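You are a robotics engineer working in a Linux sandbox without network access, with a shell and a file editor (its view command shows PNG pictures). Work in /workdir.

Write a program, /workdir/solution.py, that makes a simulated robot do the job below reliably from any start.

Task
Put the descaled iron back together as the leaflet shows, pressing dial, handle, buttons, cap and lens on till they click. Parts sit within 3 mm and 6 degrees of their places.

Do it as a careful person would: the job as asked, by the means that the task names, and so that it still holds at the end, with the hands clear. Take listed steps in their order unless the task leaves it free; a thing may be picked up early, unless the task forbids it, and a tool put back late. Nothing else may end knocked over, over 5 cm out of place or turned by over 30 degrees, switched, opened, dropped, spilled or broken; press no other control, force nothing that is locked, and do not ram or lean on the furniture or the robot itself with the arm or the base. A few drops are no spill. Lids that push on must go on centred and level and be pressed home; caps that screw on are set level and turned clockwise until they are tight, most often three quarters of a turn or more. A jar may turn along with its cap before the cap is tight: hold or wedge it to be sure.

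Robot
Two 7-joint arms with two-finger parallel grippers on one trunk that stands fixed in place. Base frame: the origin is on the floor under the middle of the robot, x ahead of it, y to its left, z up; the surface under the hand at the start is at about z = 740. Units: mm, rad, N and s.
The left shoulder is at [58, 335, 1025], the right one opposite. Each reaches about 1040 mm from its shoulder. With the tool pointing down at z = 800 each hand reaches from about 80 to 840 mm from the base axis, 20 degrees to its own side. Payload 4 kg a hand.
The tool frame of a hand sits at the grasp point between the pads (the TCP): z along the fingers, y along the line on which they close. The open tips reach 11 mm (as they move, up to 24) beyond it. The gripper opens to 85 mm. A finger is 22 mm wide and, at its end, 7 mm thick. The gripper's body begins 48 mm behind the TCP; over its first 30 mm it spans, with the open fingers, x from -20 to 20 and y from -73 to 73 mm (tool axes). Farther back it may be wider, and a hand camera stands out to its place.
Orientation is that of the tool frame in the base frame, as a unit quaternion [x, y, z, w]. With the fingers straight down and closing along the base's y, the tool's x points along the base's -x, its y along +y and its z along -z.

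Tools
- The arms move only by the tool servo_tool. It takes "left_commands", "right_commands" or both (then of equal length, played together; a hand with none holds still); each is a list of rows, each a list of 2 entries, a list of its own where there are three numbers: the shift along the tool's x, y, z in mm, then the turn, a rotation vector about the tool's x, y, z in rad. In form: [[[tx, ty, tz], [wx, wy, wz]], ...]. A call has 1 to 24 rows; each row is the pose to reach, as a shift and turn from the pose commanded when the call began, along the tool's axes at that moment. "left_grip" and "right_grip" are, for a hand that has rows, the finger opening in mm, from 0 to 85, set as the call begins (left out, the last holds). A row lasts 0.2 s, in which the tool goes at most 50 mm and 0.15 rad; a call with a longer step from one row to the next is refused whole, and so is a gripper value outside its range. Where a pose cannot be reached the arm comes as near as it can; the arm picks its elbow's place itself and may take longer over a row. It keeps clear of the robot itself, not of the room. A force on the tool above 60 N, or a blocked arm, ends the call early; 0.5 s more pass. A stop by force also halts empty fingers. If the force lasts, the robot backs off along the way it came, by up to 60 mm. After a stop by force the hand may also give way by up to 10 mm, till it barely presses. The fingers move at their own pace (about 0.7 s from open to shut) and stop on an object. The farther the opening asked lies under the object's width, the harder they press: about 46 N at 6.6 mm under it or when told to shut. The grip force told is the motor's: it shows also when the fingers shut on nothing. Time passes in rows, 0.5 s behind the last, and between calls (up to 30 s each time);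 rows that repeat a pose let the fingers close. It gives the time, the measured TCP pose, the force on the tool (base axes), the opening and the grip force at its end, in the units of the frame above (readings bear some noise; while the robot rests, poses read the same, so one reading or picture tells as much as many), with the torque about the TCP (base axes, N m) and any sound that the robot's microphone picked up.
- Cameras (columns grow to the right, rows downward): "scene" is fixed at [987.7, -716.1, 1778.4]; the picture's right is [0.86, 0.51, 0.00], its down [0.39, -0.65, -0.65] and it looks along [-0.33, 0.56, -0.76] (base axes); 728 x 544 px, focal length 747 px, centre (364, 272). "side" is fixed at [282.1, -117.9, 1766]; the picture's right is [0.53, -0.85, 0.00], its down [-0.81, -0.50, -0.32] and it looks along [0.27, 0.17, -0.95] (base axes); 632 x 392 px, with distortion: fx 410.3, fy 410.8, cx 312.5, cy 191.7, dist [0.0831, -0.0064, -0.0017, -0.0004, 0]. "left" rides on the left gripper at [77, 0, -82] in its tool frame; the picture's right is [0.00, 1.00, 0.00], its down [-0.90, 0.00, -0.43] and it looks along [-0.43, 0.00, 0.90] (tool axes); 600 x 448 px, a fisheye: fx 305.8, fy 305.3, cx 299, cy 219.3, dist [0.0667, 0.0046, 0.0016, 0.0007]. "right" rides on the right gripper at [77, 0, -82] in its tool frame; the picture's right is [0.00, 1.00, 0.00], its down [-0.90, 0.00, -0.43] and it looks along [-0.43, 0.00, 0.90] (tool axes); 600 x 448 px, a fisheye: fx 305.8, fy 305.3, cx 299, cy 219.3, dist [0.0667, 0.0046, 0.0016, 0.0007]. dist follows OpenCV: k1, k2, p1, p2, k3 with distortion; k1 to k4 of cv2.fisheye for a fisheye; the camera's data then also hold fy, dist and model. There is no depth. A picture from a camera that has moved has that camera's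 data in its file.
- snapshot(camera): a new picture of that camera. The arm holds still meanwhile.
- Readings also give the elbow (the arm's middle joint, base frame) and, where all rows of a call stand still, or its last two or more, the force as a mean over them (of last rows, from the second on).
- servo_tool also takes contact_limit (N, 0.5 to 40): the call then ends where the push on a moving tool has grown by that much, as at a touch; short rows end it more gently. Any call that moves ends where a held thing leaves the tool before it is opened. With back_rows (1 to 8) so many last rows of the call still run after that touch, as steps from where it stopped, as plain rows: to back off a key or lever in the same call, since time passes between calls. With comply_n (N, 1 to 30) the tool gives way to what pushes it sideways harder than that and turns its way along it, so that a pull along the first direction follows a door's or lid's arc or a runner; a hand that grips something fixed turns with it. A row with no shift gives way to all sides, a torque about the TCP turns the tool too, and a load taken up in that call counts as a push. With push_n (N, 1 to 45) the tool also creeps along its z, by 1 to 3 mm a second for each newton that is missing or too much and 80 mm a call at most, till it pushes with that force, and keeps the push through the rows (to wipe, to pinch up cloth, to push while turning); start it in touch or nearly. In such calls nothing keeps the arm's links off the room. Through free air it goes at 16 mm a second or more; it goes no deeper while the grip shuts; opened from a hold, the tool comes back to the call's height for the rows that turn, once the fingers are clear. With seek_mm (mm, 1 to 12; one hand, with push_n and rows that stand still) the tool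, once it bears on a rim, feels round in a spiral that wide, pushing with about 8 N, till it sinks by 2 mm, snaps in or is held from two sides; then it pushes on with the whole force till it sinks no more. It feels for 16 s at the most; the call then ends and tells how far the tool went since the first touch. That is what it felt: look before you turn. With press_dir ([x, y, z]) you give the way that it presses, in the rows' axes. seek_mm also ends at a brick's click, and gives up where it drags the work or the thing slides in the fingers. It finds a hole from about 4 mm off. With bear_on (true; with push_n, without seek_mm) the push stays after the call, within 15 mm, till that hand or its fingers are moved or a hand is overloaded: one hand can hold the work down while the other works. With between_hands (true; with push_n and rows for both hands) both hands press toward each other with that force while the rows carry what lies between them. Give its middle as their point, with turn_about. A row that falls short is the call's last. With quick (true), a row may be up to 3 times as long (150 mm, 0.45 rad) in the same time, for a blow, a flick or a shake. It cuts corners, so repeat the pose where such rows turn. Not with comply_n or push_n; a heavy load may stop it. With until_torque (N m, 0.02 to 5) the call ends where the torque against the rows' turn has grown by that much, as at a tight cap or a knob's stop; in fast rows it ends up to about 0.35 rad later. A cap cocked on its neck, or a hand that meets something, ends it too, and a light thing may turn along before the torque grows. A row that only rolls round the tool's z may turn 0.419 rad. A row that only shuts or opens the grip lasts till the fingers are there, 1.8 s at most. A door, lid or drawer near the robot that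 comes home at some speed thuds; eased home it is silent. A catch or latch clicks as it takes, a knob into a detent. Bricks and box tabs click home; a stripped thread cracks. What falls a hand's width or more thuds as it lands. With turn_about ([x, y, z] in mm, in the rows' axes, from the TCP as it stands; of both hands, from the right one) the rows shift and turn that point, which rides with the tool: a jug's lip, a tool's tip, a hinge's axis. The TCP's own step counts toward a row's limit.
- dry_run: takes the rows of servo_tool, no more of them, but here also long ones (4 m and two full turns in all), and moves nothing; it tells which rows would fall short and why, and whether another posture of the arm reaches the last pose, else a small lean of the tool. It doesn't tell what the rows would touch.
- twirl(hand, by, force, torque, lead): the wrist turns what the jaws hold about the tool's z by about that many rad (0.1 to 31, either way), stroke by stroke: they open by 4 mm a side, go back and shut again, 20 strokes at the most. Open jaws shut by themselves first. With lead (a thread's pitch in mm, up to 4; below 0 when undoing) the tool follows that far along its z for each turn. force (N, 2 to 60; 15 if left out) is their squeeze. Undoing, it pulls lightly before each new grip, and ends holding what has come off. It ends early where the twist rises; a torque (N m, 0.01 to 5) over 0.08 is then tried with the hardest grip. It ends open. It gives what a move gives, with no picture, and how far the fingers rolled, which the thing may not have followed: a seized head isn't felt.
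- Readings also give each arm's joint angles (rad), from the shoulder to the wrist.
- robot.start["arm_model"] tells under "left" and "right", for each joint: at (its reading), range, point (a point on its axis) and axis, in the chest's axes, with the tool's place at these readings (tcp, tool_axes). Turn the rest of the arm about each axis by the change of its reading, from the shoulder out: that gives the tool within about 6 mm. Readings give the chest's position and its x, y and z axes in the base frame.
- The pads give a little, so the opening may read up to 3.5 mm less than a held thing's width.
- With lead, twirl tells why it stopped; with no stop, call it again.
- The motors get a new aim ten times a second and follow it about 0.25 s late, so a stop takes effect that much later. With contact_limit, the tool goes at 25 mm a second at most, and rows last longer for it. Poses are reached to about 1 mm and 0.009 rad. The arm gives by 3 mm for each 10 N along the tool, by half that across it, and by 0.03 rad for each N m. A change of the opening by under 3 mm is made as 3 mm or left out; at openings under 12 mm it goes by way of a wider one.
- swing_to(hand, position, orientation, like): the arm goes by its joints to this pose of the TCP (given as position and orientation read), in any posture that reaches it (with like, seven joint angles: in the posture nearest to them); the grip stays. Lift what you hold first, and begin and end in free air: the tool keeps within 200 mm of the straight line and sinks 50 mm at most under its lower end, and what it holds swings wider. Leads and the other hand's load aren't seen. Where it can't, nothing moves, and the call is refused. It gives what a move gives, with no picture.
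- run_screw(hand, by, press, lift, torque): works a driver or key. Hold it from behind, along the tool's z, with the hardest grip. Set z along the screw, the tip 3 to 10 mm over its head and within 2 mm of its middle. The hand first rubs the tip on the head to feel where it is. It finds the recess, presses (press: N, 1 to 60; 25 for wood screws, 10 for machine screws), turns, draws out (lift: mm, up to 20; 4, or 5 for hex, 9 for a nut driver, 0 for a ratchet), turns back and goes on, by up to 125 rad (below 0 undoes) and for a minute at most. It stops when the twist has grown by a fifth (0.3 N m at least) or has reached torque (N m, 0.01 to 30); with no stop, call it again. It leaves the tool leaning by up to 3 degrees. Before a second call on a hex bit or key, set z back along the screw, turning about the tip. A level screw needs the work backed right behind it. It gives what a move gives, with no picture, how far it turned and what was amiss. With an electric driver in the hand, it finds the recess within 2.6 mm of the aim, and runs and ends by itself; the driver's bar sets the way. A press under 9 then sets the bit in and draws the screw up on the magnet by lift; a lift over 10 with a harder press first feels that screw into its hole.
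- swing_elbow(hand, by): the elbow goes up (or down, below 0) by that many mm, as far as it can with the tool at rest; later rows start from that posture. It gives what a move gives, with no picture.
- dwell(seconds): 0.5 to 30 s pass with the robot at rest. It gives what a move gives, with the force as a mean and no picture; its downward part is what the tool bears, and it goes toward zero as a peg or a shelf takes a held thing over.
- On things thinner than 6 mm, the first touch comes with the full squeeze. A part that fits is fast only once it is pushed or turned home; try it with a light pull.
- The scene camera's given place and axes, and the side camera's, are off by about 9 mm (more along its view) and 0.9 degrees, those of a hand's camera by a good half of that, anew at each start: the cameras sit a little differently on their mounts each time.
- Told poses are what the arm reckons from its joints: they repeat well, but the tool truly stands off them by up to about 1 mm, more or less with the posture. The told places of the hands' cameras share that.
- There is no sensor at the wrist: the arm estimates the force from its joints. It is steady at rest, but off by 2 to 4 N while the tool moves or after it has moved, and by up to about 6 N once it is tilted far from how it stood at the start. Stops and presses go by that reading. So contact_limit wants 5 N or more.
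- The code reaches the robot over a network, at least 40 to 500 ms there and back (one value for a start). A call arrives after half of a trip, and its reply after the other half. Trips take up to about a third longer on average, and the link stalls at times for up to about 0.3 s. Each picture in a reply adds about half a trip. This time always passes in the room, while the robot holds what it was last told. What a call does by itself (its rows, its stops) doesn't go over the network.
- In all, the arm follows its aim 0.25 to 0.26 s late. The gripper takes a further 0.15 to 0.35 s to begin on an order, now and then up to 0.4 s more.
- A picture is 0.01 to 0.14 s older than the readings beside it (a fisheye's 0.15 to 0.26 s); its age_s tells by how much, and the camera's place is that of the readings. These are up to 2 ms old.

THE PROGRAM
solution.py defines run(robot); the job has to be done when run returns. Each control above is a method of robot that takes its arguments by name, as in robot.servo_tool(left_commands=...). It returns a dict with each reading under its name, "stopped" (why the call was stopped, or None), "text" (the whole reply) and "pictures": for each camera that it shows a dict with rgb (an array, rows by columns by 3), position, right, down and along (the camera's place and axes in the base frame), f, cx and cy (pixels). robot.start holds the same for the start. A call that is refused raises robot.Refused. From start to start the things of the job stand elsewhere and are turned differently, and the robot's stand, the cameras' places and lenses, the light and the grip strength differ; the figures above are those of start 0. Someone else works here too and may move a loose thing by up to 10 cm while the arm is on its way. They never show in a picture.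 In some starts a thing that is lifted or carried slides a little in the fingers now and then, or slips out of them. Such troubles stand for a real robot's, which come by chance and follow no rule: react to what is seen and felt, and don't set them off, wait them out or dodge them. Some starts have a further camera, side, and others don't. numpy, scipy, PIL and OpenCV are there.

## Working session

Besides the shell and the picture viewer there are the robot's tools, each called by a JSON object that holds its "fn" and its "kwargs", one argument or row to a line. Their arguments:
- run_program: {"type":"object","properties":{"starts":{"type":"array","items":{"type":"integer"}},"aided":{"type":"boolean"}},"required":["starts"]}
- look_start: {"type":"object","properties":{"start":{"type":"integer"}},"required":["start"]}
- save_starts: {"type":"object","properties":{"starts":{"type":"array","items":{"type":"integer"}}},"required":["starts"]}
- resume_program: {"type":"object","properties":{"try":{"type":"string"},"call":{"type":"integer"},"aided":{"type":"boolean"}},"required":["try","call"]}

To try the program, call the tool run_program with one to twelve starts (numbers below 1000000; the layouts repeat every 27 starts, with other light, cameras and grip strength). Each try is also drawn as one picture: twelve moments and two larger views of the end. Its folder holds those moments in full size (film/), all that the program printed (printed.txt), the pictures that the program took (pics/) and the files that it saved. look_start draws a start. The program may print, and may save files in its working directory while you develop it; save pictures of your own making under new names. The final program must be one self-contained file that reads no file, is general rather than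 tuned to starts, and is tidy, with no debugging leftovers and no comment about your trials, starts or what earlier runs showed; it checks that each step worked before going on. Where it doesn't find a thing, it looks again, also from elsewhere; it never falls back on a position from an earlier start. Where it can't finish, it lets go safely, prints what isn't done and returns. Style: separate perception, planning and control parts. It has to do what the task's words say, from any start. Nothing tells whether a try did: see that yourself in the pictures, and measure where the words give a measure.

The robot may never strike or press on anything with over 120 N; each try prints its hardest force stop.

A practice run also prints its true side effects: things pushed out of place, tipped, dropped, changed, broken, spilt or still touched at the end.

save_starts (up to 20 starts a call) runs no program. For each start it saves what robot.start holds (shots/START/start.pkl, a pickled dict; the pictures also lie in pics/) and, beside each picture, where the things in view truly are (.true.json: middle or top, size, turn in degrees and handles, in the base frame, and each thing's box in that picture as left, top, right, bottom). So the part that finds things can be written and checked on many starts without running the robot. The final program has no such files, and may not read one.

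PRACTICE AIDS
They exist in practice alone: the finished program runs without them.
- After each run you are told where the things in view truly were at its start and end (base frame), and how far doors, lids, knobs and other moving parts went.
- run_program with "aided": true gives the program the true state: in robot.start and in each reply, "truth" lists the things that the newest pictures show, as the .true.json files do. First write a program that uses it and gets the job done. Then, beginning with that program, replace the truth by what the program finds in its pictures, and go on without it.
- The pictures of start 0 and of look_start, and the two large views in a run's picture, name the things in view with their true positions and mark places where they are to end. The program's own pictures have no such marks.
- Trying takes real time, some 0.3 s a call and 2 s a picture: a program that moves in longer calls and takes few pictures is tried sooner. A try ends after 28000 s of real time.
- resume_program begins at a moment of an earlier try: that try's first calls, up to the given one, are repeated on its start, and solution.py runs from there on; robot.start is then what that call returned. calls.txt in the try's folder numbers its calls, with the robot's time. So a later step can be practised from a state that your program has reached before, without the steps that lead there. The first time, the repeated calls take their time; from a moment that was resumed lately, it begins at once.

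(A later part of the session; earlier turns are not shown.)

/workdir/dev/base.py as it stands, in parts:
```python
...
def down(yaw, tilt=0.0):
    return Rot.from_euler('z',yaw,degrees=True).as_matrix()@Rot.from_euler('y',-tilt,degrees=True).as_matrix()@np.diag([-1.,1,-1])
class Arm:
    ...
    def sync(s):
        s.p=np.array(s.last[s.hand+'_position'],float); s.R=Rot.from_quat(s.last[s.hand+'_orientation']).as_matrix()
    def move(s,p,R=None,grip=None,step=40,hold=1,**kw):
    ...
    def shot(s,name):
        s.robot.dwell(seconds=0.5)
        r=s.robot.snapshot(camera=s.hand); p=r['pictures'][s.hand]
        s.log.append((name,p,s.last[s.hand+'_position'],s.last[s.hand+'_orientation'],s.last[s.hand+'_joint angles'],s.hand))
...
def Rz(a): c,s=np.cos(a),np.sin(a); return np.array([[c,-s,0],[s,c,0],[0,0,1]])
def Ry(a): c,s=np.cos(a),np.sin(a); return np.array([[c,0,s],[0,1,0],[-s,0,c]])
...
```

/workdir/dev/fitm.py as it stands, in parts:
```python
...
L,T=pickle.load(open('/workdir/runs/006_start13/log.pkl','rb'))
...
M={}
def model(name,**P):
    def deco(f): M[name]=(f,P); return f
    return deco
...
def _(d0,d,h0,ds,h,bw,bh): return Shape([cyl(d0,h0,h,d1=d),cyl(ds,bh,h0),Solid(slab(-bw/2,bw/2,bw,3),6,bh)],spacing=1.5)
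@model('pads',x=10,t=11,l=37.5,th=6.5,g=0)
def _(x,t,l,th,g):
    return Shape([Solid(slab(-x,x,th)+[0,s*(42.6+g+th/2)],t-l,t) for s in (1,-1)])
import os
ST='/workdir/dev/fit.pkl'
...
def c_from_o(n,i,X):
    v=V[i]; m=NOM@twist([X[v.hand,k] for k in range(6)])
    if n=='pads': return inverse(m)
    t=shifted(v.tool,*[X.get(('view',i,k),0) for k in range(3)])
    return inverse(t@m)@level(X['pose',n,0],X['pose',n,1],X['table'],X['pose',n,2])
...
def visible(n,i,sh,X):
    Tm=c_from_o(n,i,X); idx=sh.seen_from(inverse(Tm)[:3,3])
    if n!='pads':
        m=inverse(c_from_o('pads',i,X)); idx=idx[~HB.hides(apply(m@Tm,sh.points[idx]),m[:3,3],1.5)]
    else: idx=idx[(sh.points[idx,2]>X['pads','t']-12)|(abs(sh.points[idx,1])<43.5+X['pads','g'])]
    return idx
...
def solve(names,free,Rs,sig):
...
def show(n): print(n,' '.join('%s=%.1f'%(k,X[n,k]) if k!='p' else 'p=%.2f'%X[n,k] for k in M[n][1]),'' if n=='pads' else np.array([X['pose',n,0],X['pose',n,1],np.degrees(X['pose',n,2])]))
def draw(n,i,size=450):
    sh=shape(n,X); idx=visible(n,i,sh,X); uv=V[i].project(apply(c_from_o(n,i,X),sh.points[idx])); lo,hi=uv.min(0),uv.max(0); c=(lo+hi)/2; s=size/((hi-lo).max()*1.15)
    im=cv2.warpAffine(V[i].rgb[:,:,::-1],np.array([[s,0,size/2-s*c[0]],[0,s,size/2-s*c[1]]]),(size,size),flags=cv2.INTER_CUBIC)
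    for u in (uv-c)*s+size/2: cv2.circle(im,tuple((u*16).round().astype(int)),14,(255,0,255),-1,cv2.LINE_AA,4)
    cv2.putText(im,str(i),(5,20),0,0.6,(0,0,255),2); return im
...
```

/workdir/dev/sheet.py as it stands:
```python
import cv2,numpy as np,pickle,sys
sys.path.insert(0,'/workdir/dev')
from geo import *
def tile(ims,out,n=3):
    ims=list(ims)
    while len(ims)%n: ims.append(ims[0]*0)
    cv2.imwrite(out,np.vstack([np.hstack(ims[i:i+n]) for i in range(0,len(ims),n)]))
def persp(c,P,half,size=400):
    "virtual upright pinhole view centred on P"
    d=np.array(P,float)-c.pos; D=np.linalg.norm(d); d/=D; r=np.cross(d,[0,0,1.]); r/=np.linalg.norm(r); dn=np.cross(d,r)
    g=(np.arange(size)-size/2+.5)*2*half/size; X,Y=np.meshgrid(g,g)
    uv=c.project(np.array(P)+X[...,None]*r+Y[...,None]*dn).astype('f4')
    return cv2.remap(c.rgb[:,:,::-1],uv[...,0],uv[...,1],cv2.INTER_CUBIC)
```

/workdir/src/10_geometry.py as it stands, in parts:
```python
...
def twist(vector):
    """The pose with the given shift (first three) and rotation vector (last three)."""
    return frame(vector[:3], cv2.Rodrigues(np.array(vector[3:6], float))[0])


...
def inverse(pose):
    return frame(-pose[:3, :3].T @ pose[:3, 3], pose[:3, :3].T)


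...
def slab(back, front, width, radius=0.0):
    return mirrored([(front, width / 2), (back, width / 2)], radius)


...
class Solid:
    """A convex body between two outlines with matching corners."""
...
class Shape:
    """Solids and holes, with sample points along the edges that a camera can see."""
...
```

View /workdir/v/a.png

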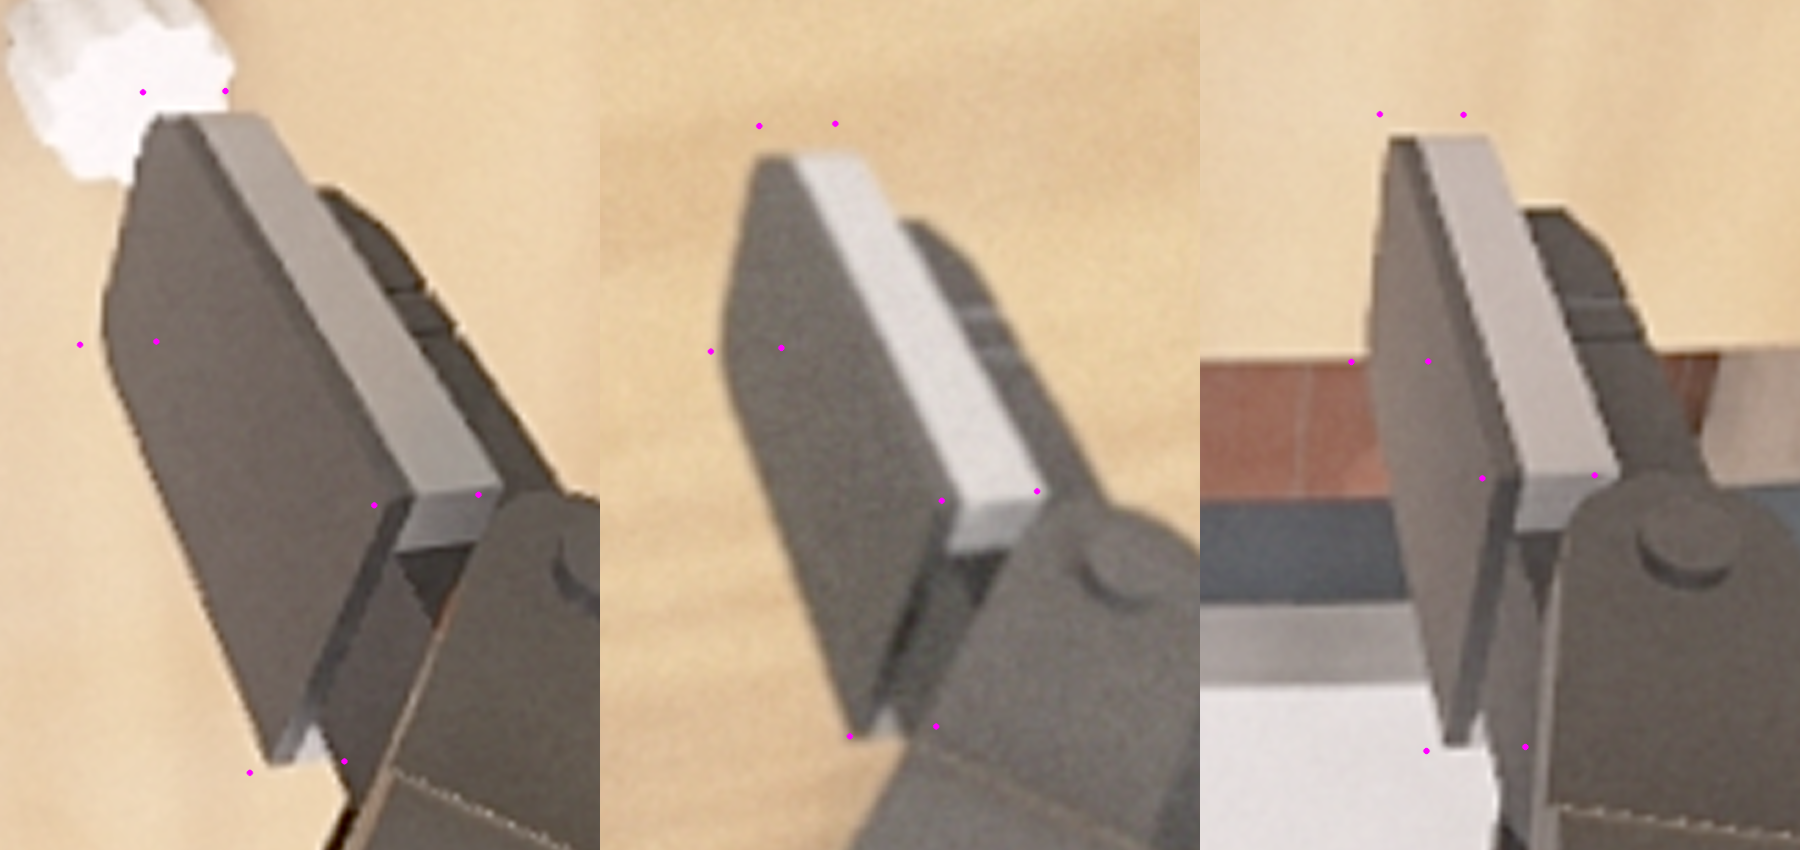

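```bash
cd /workdir/dev; python3 - <<'E'
s=open('fitm.py').read()
a=s.index("@model('pads'"); b=s.index("import os")
s=s[:a]+'''@model('pads',x=11,t=9.5,l=37,th=1.7,g=0.5,gt=5,x2=11)
def _(x,t,l,th,g,gt,x2):
    return Shape([Solid(slab(-x,x,th)+[0,s*(42.6+g+th/2)],t-l,t) for s in (1,-1)]+[Solid(slab(x2-6,x2,gt)+[0,s*(42.6+g+th+gt/2)],t-l,t) for s in (1,-1)],spacing=1)
'''+s[b:]
s=s.replace("    else: idx=idx[(sh.points[idx,2]>X['pads','t']-12)|(abs(sh.points[idx,1])<43.5+X['pads','g'])]","""    else:
        P=sh.points[idx]; f1=((inverse(Tm)[:3,3]-P)*sh.first[idx]).sum(1)>0; f2=((inverse(Tm)[:3,3]-P)*sh.second[idx]).sum(1)>0
        idx=idx[((sh.owner[idx]>=2)&(P[:,0]>9)&(P[:,2]>-22))|((sh.owner[idx]<2)&(f1!=f2)&(P[:,0]<7)&(abs(P[:,1])<43.2+X['pads','g'])&~((P[:,0]<-6)&(P[:,2]>5)))]""")
s=s.replace("if n=='pads': return inverse(m)","if n=='pads': return inverse(m)@twist([X.get((v.hand,10+k),0) for k in range(6)])")
open('fitm.py','w').write(s)
E
cat > f3.py <<'E'
from fitm import *
for k,v in M['pads'][1].items(): X['pads',k]=v
PK=[(h,10+k) for h in HANDS for k in (0,1,2,5)]
for k in PK: X[k]=0.
sg=lambda k: (3 if k[1]<13 else .02) if k[0] in HANDS else .5
solve(['pads'],PK,(6,5,4,3,2),sg)
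solve(['pads'],PK+[('pads',k) for k in ('x','th','g','gt')],(3,2,2,2,2),sg)
show('pads'); print(np.array([X[k]*(57.3 if k[1]==15 else 1) for k in PK]))
tile([draw('pads',i,900)[250:650] for i in (9,58)],'/workdir/v/a.png',2)
E
python3 f3.py
```

```text
6 2167 0.236 | 5 2167 0.214 | 4 2167 0.186 | 3 2167 0.16 | 2 2167 0.139 | 
3 2167 0.15 | 2 2145 0.144 | 2 2145 0.142 | 2 2145 0.139 | 2 2167 0.141 | 
pads x=11.0 t=9.5 l=37.0 th=1.2 g=-0.2 gt=5.1 x2=11.0 
[ 1.26 -0.38 -0.09  0.13  0.67  0.55  0.65 -0.88]
```

View /workdir/v/a.png

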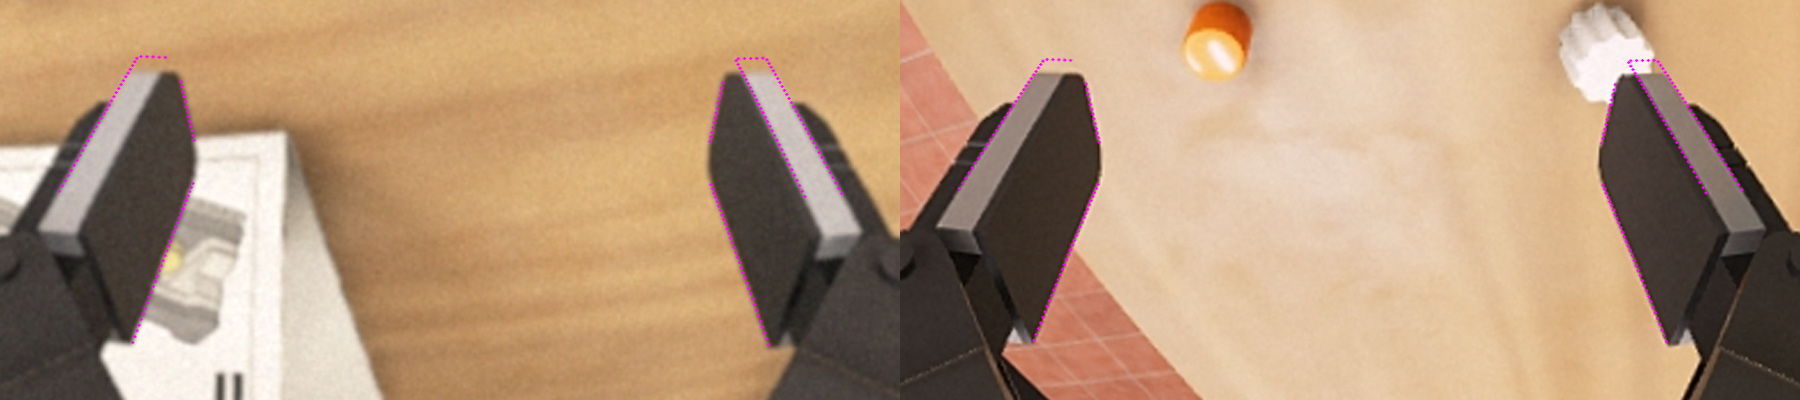

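```bash
cd /workdir
cat > dev/e5.py <<'E'
def run(robot):
    np.set_printoptions(suppress=True,precision=2,linewidth=150)
    L=Arm(robot,'left'); Rr=Arm(robot,'right'); Rr.move([380,-480,1080])
    M=Ry(np.radians(-25.5))@np.array([[0,-1,0],[1,0,0],[0,0,1.]])
    def campose():
        p=robot.snapshot(camera='left')['pictures']['left']; R=np.array([p['right'],p['down'],p['along']]).T@M.T
        return p['position']-R@[77,0,-82],R
    L.move([560,120,900],down(90),hold=2)
    p0,R0=campose(); tot=np.zeros(6); t0=L.p.copy()
    for s in ([.3,0,0,0,0,0],[.3,0,0,0,0,0],[.3,0,0,0,0,0],[-.3,0,0,0,0,0],[-.6,0,0,0,0,0],[0,.4,0,0,0,0],[0,-.4,0,0,0,0],[0,0,20,0,0,0],[0,0,-20,0,0,0],[0,0,0,0,0,.003],[0,0,0,0,0,.003],[0,0,0,0,0,-.006],[0,0,0,.005,0,0],[0,0,0,-.005,0,0],[30,0,0,0,0,0],[-30,0,0,0,0,0],[0,0,0,0,0,0]):
        r=robot.servo_tool(left_commands=[[s[:3],s[3:]]]); tot+=s; p,R=campose()
        print(s,'cam',R0.T@(p-p0)-tot[:3],1000*(Rot.from_matrix(R0.T@R).as_rotvec()-tot[3:]),'told',R0.T@(r['left_position']-t0)-tot[:3],r['left_contact_force'])
    L.last=r; L.sync()
    for y in (180,270,340):
        r=L.move(L.p,down(y)); print(y,r['left_joint angles'],r['left_elbow'])
    r=robot.swing_elbow(hand='left',by=200); print(r['text']); L.last=r; L.sync()
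    r=L.move(L.p,down(270.6)); print(r['left_joint angles'])
    c=np.array([564.17,304.9,0])+Rz(np.radians(.62))@[-83.2,0,0]
    L.move(c+[0,0,900],grip=62); L.move(c+[0,0,790]); L.shot('pre'); L.move(c+[0,0,756-9+19.5],step=10); L.shot('at')
    r=L.move(L.p,grip=0,hold=4); print(r['text']); L.shot('shut')
    r=L.move(L.p+[0,0,60],step=10); print(r['text']); L.shot('up'); robot.snapshot(camera='scene')
    r=robot.dwell(seconds=2); print(r['text'], r['truth'])
    L.move(L.p+[-30,0,60]); L.move(L.p+[30,0,-60]); L.shot('up2')
    r=L.move(L.p-[0,0,59],step=10); r=L.move(L.p,grip=60,hold=3); L.move(L.p+[0,0,100])
    pickle.dump(L.log,open('log.pkl','wb'))
E
cat dev/base.py dev/e5.py > solution.py
```

```text
(no output)
```

{"fn": "run_program", "kwargs": {
  "starts": [13],
  "aided": true
}}

```text
start 13: the program ran to its end; ended at 62 s after 64 calls; force stops 0; side effects: none; picture: runs/007_start13/film.png
truly, at the start (base frame, mm): steel iron soleplate middle [552.0, 119.0, 762.0], turned -94.0 degrees; cream thermostat middle [460.0, -172.0, 759.0], turned -110.0 degrees; red steam seal middle [451.0, 105.0, 756.0], turned -9.0 degrees; dark heat skirt middle [564.0, 306.0, 748.0], turned 0.0 degrees; teal water tank middle [615.0, -111.0, 767.0], turned -105.0 degrees; white heel rest middle [626.0, 452.0, 772.0], turned -12.0 degrees; white piston pump middle [391.0, 53.0, 777.0], turned -89.0 degrees; white piston pump middle [392.0, 3.0, 777.0], turned -89.0 degrees; green anti-scale rod middle [393.0, -48.0, 796.0], turned -89.0 degrees; yellow heat dial middle [700.0, -229.0, 747.0], turned -11.0 degrees; iron handle middle [463.0, 420.0, 755.0], turned 13.0 degrees; blue pump button middle [657.0, 17.0, 747.0], turned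 28.0 degrees; blue pump button middle [598.0, -312.0, 747.0], turned -51.0 degrees; white filler cap middle [499.0, -258.0, 748.0], turned 168.0 degrees; orange pilot lens middle [407.0, -222.0, 747.0], turned 122.0 degrees; wooden parts rack middle [392.0, 28.0, 760.0], turned -89.0 degrees
truly, at the end (base frame, mm): steel iron soleplate middle [552.0, 119.0, 762.0], turned -94.0 degrees; cream thermostat middle [460.0, -172.0, 759.0], turned -110.0 degrees; red steam seal middle [451.0, 105.0, 756.0], turned -9.0 degrees; dark heat skirt middle [563.0, 306.0, 748.0], turned 0.0 degrees; teal water tank middle [615.0, -111.0, 767.0], turned -105.0 degrees; white heel rest middle [626.0, 452.0, 772.0], turned -12.0 degrees; white piston pump middle [391.0, 53.0, 777.0], turned -89.0 degrees; white piston pump middle [392.0, 3.0, 777.0], turned -89.0 degrees; green anti-scale rod middle [393.0, -48.0, 796.0], turned -89.0 degrees; yellow heat dial middle [700.0, -229.0, 747.0], turned -11.0 degrees; iron handle middle [463.0, 420.0, 755.0], turned 13.0 degrees; blue pump button middle [657.0, 17.0, 747.0], turned 28.0 degrees; blue pump button middle [598.0, -312.0, 747.0], turned -51.0 degrees; white filler cap middle [499.0, -258.0, 748.0], turned 168.0 degrees; orange pilot lens middle [407.0, -222.0, 747.0], turned 122.0 degrees; wooden parts rack middle [392.0, 28.0, 760.0], turned -89.0 degrees
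66, 1.513, 3.054]
right_elbow: [67.1, -513.0, 1404.0]
chest position: [-0.1, -0.0, 1024.8]
chest axes: [[1.0, 0.0, 0.0], [0.0, 1.0, 0.0], [0.0, 0.0, 1.0]] [{'name': 'steel iron soleplate', 'centre': [552.0, 119.0, 762.0], 'size': [226.0, 112.0, 44.0], 'yaw': -94.0, 'tilt': 0, 'foot_top_z': [740.0, 784.0]}, {'name': 'cream thermostat', 'centre': [460.0, -172.0, 759.0], 'size': [36.0, 26.0, 38.0], 'yaw': -110.0, 'tilt': 0, 'foot_top_z': [740.0, 778.0]}, {'name': 'red steam seal', 'centre': [451.0, 105.0, 756.0], 'size': [16.0, 16.0, 32.0], 'yaw': -9.0, 'tilt': 0, 'foot_top_z': [740.0, 772.0]}, {'name': 'dark heat skirt', 'centre': [563.0, 306.0, 808.0], 'size': [220.0, 110.0, 16.0], 'yaw': 0.0, 'tilt': 0, 'foot_top_z': [800.0, 816.0]}, {'name': 'teal water tank', 'centre': [615.0, -111.0, 767.0], 'size': [102.0, 79.0, 54.0], 'yaw': -105.0, 'tilt': 0, 'foot_top_z': [740.0, 794.0]}, {'name': 'white heel rest', 'centre': [626.0, 452.0, 772.0], 'size': [38.0, 95.0, 65.0], 'yaw': -12.0, 'tilt': 0, 'foot_top_z': [740.0, 805.0]}, {'name': 'white piston pump', 'centre': [391.0, 53.0, 777.0], 'size': [12.0, 12.0, 62.0], 'yaw': -89.0, 'tilt': 0, 'foot_top_z': [746.0, 808.0]}, {'name': 'white piston pump', 'centre': [392.0, 3.0, 777.0], 'size': [12.0, 12.0, 62.0], 'yaw': -89.0, 'tilt': 0, 'foot_top_z': [746.0, 808.0]}, {'name': 'green anti-scale rod', 'centre': [393.0, -48.0, 796.0], 'size': [16.0, 16.0, 100.0], 'yaw': -89.0, 'tilt': 1, 'foot_top_z': [746.0, 846.0]}, {'name': 'yellow heat dial', 'centre': [700.0, -229.0, 747.0], 'size': [54.0, 54.0, 15.0], 'yaw': -11.0, 'tilt': 0, 'foot_top_z': [740.0, 755.0]}, {'name': 'iron handle', 'centre': [463.0, 420.0, 755.0], 'size': [172.0, 48.0, 30.0], 'yaw': 13.0, 'tilt': 0, 'foot_top_z': [740.0, 770.0]}, {'name': 'blue pump button', 'centre':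 [657.0, 17.0, 747.0], 'size': [18.0, 18.0, 15.0], 'yaw': 28.0, 'tilt': 0, 'foot_top_z': [740.0, 755.0]}, {'name': 'blue pump button', 'centre': [598.0, -312.0, 747.0], 'size': [18.0, 18.0, 15.0], 'yaw': -51.0, 'tilt': 0, 'foot_top_z': [740.0, 755.0]}, {'name': 'white filler cap', 'centre': [499.0, -258.0, 748.0], 'size': [22.0, 22.0, 16.0], 'yaw': 168.0, 'tilt': 0, 'foot_top_z': [740.0, 756.0]}, {'name': 'orange pilot lens', 'centre': [407.0, -222.0, 747.0], 'size': [16.0, 16.0, 14.0], 'yaw': 122.0, 'tilt': 0, 'foot_top_z': [740.0, 754.0]}, {'name': 'wooden parts rack', 'centre': [392.0, 28.0, 760.0], 'size': [190.0, 40.0, 40.0], 'yaw': -89.0, 'tilt': 0, 'foot_top_z': [740.0, 780.0]}]
```

```bash
cd /workdir; grep -v "^right\|^chest\|elbow" $(ls -d runs/*|tail -1)/printed.txt | cut -c1-400 | head -70
```

```text
[0.3, 0, 0, 0, 0, 0] cam [-0.29  0.03 -0.3 ] [0.43 0.09 0.42] told [-0.3  0.  -0.4] [-1.4, -1.0, -0.7]
[0.3, 0, 0, 0, 0, 0] cam [-0.59  0.05 -0.2 ] [0.22 0.09 0.42] told [-0.6  0.  -0.2] [-1.5, -1.0, -0.8]
[0.3, 0, 0, 0, 0, 0] cam [ 0.52  0.9  -0.29] [-0.07  0.18  0.1 ] told [ 0.2  1.  -0. ] [-1.0, -1.2, -0.8]
[-0.3, 0, 0, 0, 0, 0] cam [ 0.83  0.9  -0.29] [-0.02  0.27  0.1 ] told [ 0.4  0.9 -0.1] [-1.1, -1.2, -0.9]
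[-0.6, 0, 0, 0, 0, 0] cam [ 0.15 -0.2  -0.06] [ 0.11  0.54 -0.21] told [-0.1  0.1 -0.1] [-1.2, -1.6, -0.3]
[0, 0.4, 0, 0, 0, 0] cam [ 0.42  0.26 -0.39] [-0.07  0.18  0.57] told [ 0.4  0.6 -0.8] [-0.8, -1.7, -0.3]
[0, -0.4, 0, 0, 0, 0] cam [ 0.32  0.49 -0.29] [-0.16  0.18  0.29] told [-0.   0.7 -0.4] [-0.9, -1.9, 0.0]
[0, 0, 20, 0, 0, 0] cam [ 0.15  0.72 -0.49] [-0.36  0.09 -0.23] told [-0.06  1.17 -0.7 ] [-0.5, -2.1, 0.3]
[0, 0, -20, 0, 0, 0] cam [ 0.44 -0.35 -0.87] [0.48 0.45 0.21] told [ 0.1  0.4 -0.9] [-1.2, -0.7, -0.6]
[0, 0, 0, 0, 0, 0.003] cam [ 0.52 -0.3  -0.48] [-0.04  0.22 -2.81] told [ 0.4  0.4 -0.5] [-1.1, -0.7, -0.8]
[0, 0, 0, 0, 0, 0.003] cam [ 0.52 -0.32 -0.58] [ 0.12  0.22 -5.81] told [ 0.4  0.4 -0.6] [-1.2, -0.7, -0.5]
[0, 0, 0, 0, 0, -0.006] cam [ 0.52 -0.32 -0.58] [0.12 0.22 0.19] told [ 0.4  0.4 -0.6] [-1.2, -0.7, -0.6]
[0, 0, 0, 0.005, 0, 0] cam [ 0.85  0.03 -0.56] [ 3.4  -1.91 -0.16] told [ 0.8  0.3 -0.3] [-1.1, -0.9, -0.4]
[0, 0, 0, -0.005, 0, 0] cam [ 0.34 -0.21 -0.68] [-0.09  0.4   0.14] told [ 0.4  0.1 -0.6] [-1.1, -1.3, -0.8]
[30, 0, 0, 0, 0, 0] cam [ 0.87  0.24 -1.01] [-0.69 -0.49 -0.21] told [-0.2   0.36 -0.86] [0.9, -0.8, -1.2]
[-30, 0, 0, 0, 0, 0] cam [ 0.09  0.02 -0.81] [0.54 1.12 0.4 ] told [ 0.6  0.6 -0.8] [-1.2, -1.6, 0.4]
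[0, 0, 0, 0, 0, 0] cam [ 0.53 -0.03 -0.68] [-0.02  0.31  0.33] told [ 0.5  0.4 -0.6] [-0.8, -1.1, 0.1]
180 [0.469, 0.674, 0.136, 1.375, -0.099, 1.098, -0.318] [297.2, 216.1, 1352.9]
270 [0.702, 0.712, 0.548, 1.393, -0.384, 1.141, -1.674] [276.0, 156.0, 1340.9]
340 [0.845, 0.784, 0.84, 1.393, -0.588, 1.222, -2.744] [265.0, 110.1, 1319.0]
clock: 33.5
left_position: [560.1, 120.2, 900.2]
left_orientation: [0.175, 0.985, 0.002, 0.001]
left_contact_force: [0.1, -0.2, -1.3]
left_wrist_torque: [-0.03, 0.03, -0.06]
left_width: 85.2
left_gripper_force: 0.1
left_joint angles: [0.672, 0.703, 0.49, 1.386, -0.339, 1.134, -2.927]
left hand out of reach, approached as far as the arm can: row 1
[0.506, 0.677, 0.195, 1.372, -0.136, 1.107, -1.876]
clock: 45.6
left_position: [480.7, 303.9, 766.6]
left_orientation: [0.703, 0.711, 0.0, 0.0]
left_contact_force: [-0.5, -0.7, -0.8]
left_mean force: [-0.87, -0.05, 0.18]
left_wrist_torque: [0.1, 0.06, 0.0]
left_width: 52.0
left_gripper_force: 41.6
left_joint angles: [0.161, 0.688, 0.147, 1.944, -0.187, 0.522, -1.47]
left joints allow a turn about the tool's z of: [5.76, -2.443]
clock: 48.8
left_position: [481.1, 303.8, 826.4]
left_orientation: [0.703, 0.711, -0.001, -0.001]
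left_contact_force: [-1.0, -0.6, -2.5]
left_wrist_torque: [0.1, -0.13, -0.12]
left_width: 52.0
left_gripper_force: 41.6
left_joint angles: [0.19, 0.565, 0.187, 1.904, -0.157, 0.688, -1.492]
left joints allow a turn about the tool's z of: [5.76, -2.443]
clock: 52.8
left_position: [480.6, 303.9, 826.9]
left_orientation: [0.703, 0.711, -0.001, -0.001]
left_contact_force: [-1.3, -0.5, -2.7]
left_mean force: [-1.27, -0.52, -2.78]
left_wrist_torque: [0.07, -0.14, -0.1]
left_width: 52.0
left_gripper_force: 41.4
left_joint angles: [0.19, 0.564, 0.187, 1.904, -0.157, 0.689, -1.492]
```

```bash
cd /workdir; ls -la . src dev runs shots; cat src/10_geometry.py
```

```text
.:
total 48
drwxr-xr-x  9 agent agent 4096 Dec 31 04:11 .
drwxr-xr-x 22 root  root  4096 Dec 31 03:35 ..
drwxr-xr-x  2 agent agent 4096 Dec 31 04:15 dev
drwxr-xr-x  2 agent agent 4096 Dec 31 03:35 pics
drwxr-xr-x  8 agent agent 4096 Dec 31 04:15 runs
drwxr-xr-x 16 agent agent 4096 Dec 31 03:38 shots
-rw-r--r--  1 agent agent 4890 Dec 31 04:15 solution.py
drwxr-xr-x  2 agent agent 4096 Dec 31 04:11 src
drwxr-xr-x  3 agent agent 4096 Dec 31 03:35 start0
drwxr-xr-x  2 agent agent 4096 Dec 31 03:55 v

dev:
total 100
drwxr-xr-x 2 agent agent 4096 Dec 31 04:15 .
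drwxr-xr-x 9 agent agent 4096 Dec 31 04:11 ..
-rw-r--r-- 1 agent agent 2555 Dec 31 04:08 ba0.py
-rw-r--r-- 1 agent agent 2992 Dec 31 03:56 base.py
-rw-r--r-- 1 agent agent  733 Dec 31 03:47 e1.py
-rw-r--r-- 1 agent agent 2048 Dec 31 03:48 e2.py
-rw-r--r-- 1 agent agent  636 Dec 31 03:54 e3.py
-rw-r--r-- 1 agent agent 2556 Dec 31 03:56 e4.py
-rw-r--r-- 1 agent agent 1898 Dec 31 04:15 e5.py
-rw-r--r-- 1 agent agent 2038 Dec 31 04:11 eng.py
-rw-r--r-- 1 agent agent  523 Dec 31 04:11 f1.py
-rw-r--r-- 1 agent agent 1047 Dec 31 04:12 f2.py
-rw-r--r-- 1 agent agent  456 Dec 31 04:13 f3.py
-rw-r--r-- 1 agent agent 9237 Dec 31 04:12 fit.pkl
-rw-r--r-- 1 agent agent 8138 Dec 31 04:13 fitm.py
-rw-r--r-- 1 agent agent 1948 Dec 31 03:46 geo.py
-rw-r--r-- 1 agent agent  293 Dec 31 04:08 he13.pkl
-rw-r--r-- 1 agent agent  940 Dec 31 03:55 leaf.py
-rw-r--r-- 1 agent agent 1358 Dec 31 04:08 o1.py
-rw-r--r-- 1 agent agent  645 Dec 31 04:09 o2.py
-rw-r--r-- 1 agent agent  321 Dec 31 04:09 o3.py
-rw-r--r-- 1 agent agent  668 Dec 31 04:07 sheet.py

runs:
total 32
drwxr-xr-x 8 agent agent 4096 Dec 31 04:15 .
drwxr-xr-x 9 agent agent 4096 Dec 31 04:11 ..
drwxr-xr-x 3 agent agent 4096 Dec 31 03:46 002_start1
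drwxr-xr-x 4 agent agent 4096 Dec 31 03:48 003_start1
drwxr-xr-x 4 agent agent 4096 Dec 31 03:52 004_start1
drwxr-xr-x 4 agent agent 4096 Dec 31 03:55 005_start1
drwxr-xr-x 4 agent agent 4096 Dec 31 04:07 006_start13
drwxr-xr-x 4 agent agent 4096 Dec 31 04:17 007_start13

shots:
total 64
drwxr-xr-x 16 agent agent 4096 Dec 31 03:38 .
drwxr-xr-x  9 agent agent 4096 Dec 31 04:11 ..
drwxr-xr-x  3 agent agent 4096 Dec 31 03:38 0
drwxr-xr-x  3 agent agent 4096 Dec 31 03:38 1
drwxr-xr-x  3 agent agent 4096 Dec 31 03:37 10
drwxr-xr-x  3 agent agent 4096 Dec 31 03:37 11
drwxr-xr-x  3 agent agent 4096 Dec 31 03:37 12
drwxr-xr-x  3 agent agent 4096 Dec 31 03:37 13
drwxr-xr-x  3 agent agent 4096 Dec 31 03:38 2
drwxr-xr-x  3 agent agent 4096 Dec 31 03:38 3
drwxr-xr-x  3 agent agent 4096 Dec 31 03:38 4
drwxr-xr-x  3 agent agent 4096 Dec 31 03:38 5
drwxr-xr-x  3 agent agent 4096 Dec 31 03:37 6
drwxr-xr-x  3 agent agent 4096 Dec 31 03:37 7
drwxr-xr-x  3 agent agent 4096 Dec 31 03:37 8
drwxr-xr-x  3 agent agent 4096 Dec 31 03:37 9

src:
total 20
drwxr-xr-x 2 agent agent 4096 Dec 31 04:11 .
drwxr-xr-x 9 agent agent 4096 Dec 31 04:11 ..
-rw-r--r-- 1 agent agent 8329 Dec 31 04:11 10_geometry.py
"""Reassembles the cordless steam iron in the order of its leaflet.

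Parts: geometry, shapes, perception, planning, control, the job. Units: mm, rad, N.
A pose is a 4x4 matrix; a part's frame has its origin under its foot and x toward the iron's nose.
"""
import cv2
import numpy as np
from scipy.spatial.transform import Rotation

# ======================================================================================
# Geometry
# ======================================================================================

HANDS = ("left", "right")
UP = np.array([0.0, 0.0, 1.0])


def rot_z(angle):
    c, s = np.cos(angle), np.sin(angle)
    return np.array([[c, -s, 0], [s, c, 0], [0, 0, 1.0]])


def rot_y(angle):
    c, s = np.cos(angle), np.sin(angle)
    return np.array([[c, 0, s], [0, 1.0, 0], [-s, 0, c]])


def frame(position=(0, 0, 0), rotation=np.eye(3)):
    pose = np.eye(4)
    pose[:3, :3], pose[:3, 3] = rotation, position
    return pose


def level(x, y, z, yaw=0.0):
    return frame((x, y, z), rot_z(yaw))


def twist(vector):
    """The pose with the given shift (first three) and rotation vector (last three)."""
    return frame(vector[:3], cv2.Rodrigues(np.array(vector[3:6], float))[0])


def untwist(pose):
    return np.r_[pose[:3, 3], Rotation.from_matrix(pose[:3, :3]).as_rotvec()]


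def inverse(pose):
    return frame(-pose[:3, :3].T @ pose[:3, 3], pose[:3, :3].T)


def apply(pose, points):
    return np.asarray(points, float) @ pose[:3, :3].T + pose[:3, 3]


def shifted(pose, x=0.0, y=0.0, z=0.0):
    return frame(pose[:3, 3] + (x, y, z), pose[:3, :3])


def yaw_of(pose):
    return np.arctan2(pose[1, 0], pose[0, 0])


def lean_of(pose):
    return np.arccos(np.clip(pose[2, 2], -1, 1))


def wrap(angle):
    return (angle + np.pi) % (2 * np.pi) - np.pi


def unit(vectors):
    return vectors / np.maximum(np.linalg.norm(vectors, axis=-1, keepdims=True), 1e-12)


def pointing_down(yaw, tilt=0.0):
    """Tool axes with the fingers down; at yaw 0 the camera is on the -x side and tilt swings the tips to +x."""
    return rot_z(yaw) @ rot_y(-tilt) @ np.diag([-1.0, 1.0, -1.0])


def circle(diameter, x=0.0, y=0.0, sides=24):
    angles = np.arange(sides) * 2 * np.pi / sides
    return np.c_[x + diameter / 2 * np.cos(angles), y + diameter / 2 * np.sin(angles)]


def rounded(corners, radius):
    """The outline with its sharp corners rounded."""
    corners, outline = np.asarray(corners, float), []
    for before, corner, after in zip(np.roll(corners, 1, 0), corners, np.roll(corners, -1, 0)):
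        back, ahead = unit(before - corner), unit(after - corner)
        turn = np.pi - np.arccos(np.clip(back @ ahead, -1, 1))
        if turn < 0.6 or radius <= 0:
            outline.append(corner)
            continue
        reach = radius * np.tan(turn / 2)
        centre = corner + unit(back + ahead) * np.hypot(reach, radius)
        start = np.r_[corner + back * reach - centre, 0]
        outline += [centre + (rot_z(turn * k / 5) @ start)[:2] for k in range(6)]
    return np.array(outline)


def mirrored(half, radius=0.0):
    """An outline from its half at y > 0, given from the nose to the back."""
    other = [(x, -y) for x, y in half[::-1] if y > 0]
    return rounded(list(half) + other, radius)


def slab(back, front, width, radius=0.0):
    return mirrored([(front, width / 2), (back, width / 2)], radius)


def bow(back, nose, width, power, radius, cut=None):
    """The iron's pointed outline, cut off square at x = cut."""
    stations = np.linspace(nose, back if cut is None else cut, 14 if cut is None else 8)
    return mirrored([(x, width / 2 * (1 - ((x - back) / (nose - back)) ** power)) for x in stations], radius)


class Solid:
    """A convex body between two outlines with matching corners."""

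    def __init__(self, low, bottom, top, high=None, drawn=True):
        self.low = np.c_[low, np.full(len(low), float(bottom))]
        self.high = np.c_[low if high is None else high, np.full(len(low), float(top))]
        self.drawn = drawn
        low_next, high_next = np.roll(self.low, -1, 0), np.roll(self.high, -1, 0)
        self.sides = unit(np.cross(high_next - self.low, self.high - low_next))
        self.normals = np.vstack([self.sides, UP, -UP])
        self.corners = np.vstack([self.low, self.high])
        self.offsets = (self.corners @ self.normals.T).max(0)
        self.centre = self.corners.mean(0)
        self.radius = np.linalg.norm(self.corners - self.centre, axis=1).max()

    def distance(self, points):
        """A lower bound of the distance to the body, negative inside it."""
        return (points @ self.normals.T - self.offsets).max(-1)

    def hides(self, points, eye, margin=0.0):
        """Which of the points the body hides from the eye."""
        rays = unit(points - eye)
        near = np.linalg.norm(np.cross(rays, self.centre - eye), axis=1) < self.radius + 2 * margin
        at_point = points[near] @ self.normals.T - self.offsets - margin
        at_eye = eye @ self.normals.T - self.offsets - margin
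        crossing = at_point / (at_point - at_eye + 1e-12)
        enter = np.where(at_point > 0, np.where(at_eye < 0, crossing, 2.0), 0.0).max(1)
        leave = np.where((at_point <= 0) & (at_eye > 0), crossing, 1.0).min(1)
        near[near] = enter < leave
        return near

    def edges(self):
        """Start, end and the normals of the two adjoining faces, for every edge."""
        up = np.tile(UP, (len(self.low), 1))
        return [(self.high, np.roll(self.high, -1, 0), up, self.sides),
                (self.low, np.roll(self.low, -1, 0), -up, self.sides),
                (self.low, self.high, np.roll(self.sides, 1, 0), self.sides)]


def rim(outline, height):
    """The edges of a hole in a level face."""
    start = np.c_[outline, np.full(len(outline), float(height))]
    end = np.roll(start, -1, 0)
    return start, end, np.tile(UP, (len(start), 1)), unit(np.cross(UP, end - start))


class Shape:
    """Solids and holes, with sample points along the edges that a camera can see."""

    def __init__(self, solids, rims=(), spacing=2.0):
        self.solids = solids
        groups = [(k, *edge) for k, solid in enumerate(solids) if solid.drawn for edge in solid.edges()]
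        groups += [(-1, *edge) for edge in rims]
        rows = []
        for owner, start, end, first, second in groups:
            for a, b, n1, n2 in zip(start, end, first, second):
                count = max(1, round(np.linalg.norm(b - a) / spacing))
                along = (np.arange(count)[:, None] + 0.5) / count
                rows.append(np.c_[a + along * (b - a), np.tile(np.r_[unit(b - a), n1, n2, owner], (count, 1))])
        rows = np.vstack(rows)
        beside = rows[:, :3] + 0.3 * (rows[:, 9:12] - rows[:, 6:9] * (abs(rows[:, 8:9]) > 0.99))
        for k, solid in enumerate(solids):
            keep = (solid.distance(beside) > 0) | (rows[:, 12] == k) | (rows[:, 12] < 0)
            rows, beside = rows[keep], beside[keep]
        self.points, self.tangents, self.first, self.second = (rows[:, i:i + 3] for i in (0, 3, 6, 9))
        self.owner = rows[:, 12].astype(int)
        self.crease = (self.first * self.second).sum(1) < 0.8
        self.corners = np.vstack([solid.corners for solid in solids])
        self.height = self.corners[:, 2].max()
        self.reach = np.linalg.norm(self.corners[:, :2], axis=1).max()

    def seen_from(self, eye):
        """Indices of the edge samples in sight of the eye (given in the shape's frame)."""
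        facing_first = ((eye - self.points) * self.first).sum(1) > 0
        facing_second = ((eye - self.points) * self.second).sum(1) > 0
        outline = facing_first != facing_second
        index = np.flatnonzero(np.where(self.owner < 0, facing_first, outline | (facing_first & self.crease)))
        lifted = self.points[index] + 0.3 * unit(eye - self.points[index]) + 0.05 * UP
        for k, solid in enumerate(self.solids):
            keep = ~solid.hides(lifted, eye) | (self.owner[index] == k)
            index, lifted = index[keep], lifted[keep]
        return index

    def hides(self, points, eye, margin=0.0):
        return np.any([solid.hides(points, eye, margin) for solid in self.solids], axis=0)

    def distance(self, points):
        return np.min([solid.distance(points) for solid in self.solids], axis=0)
```

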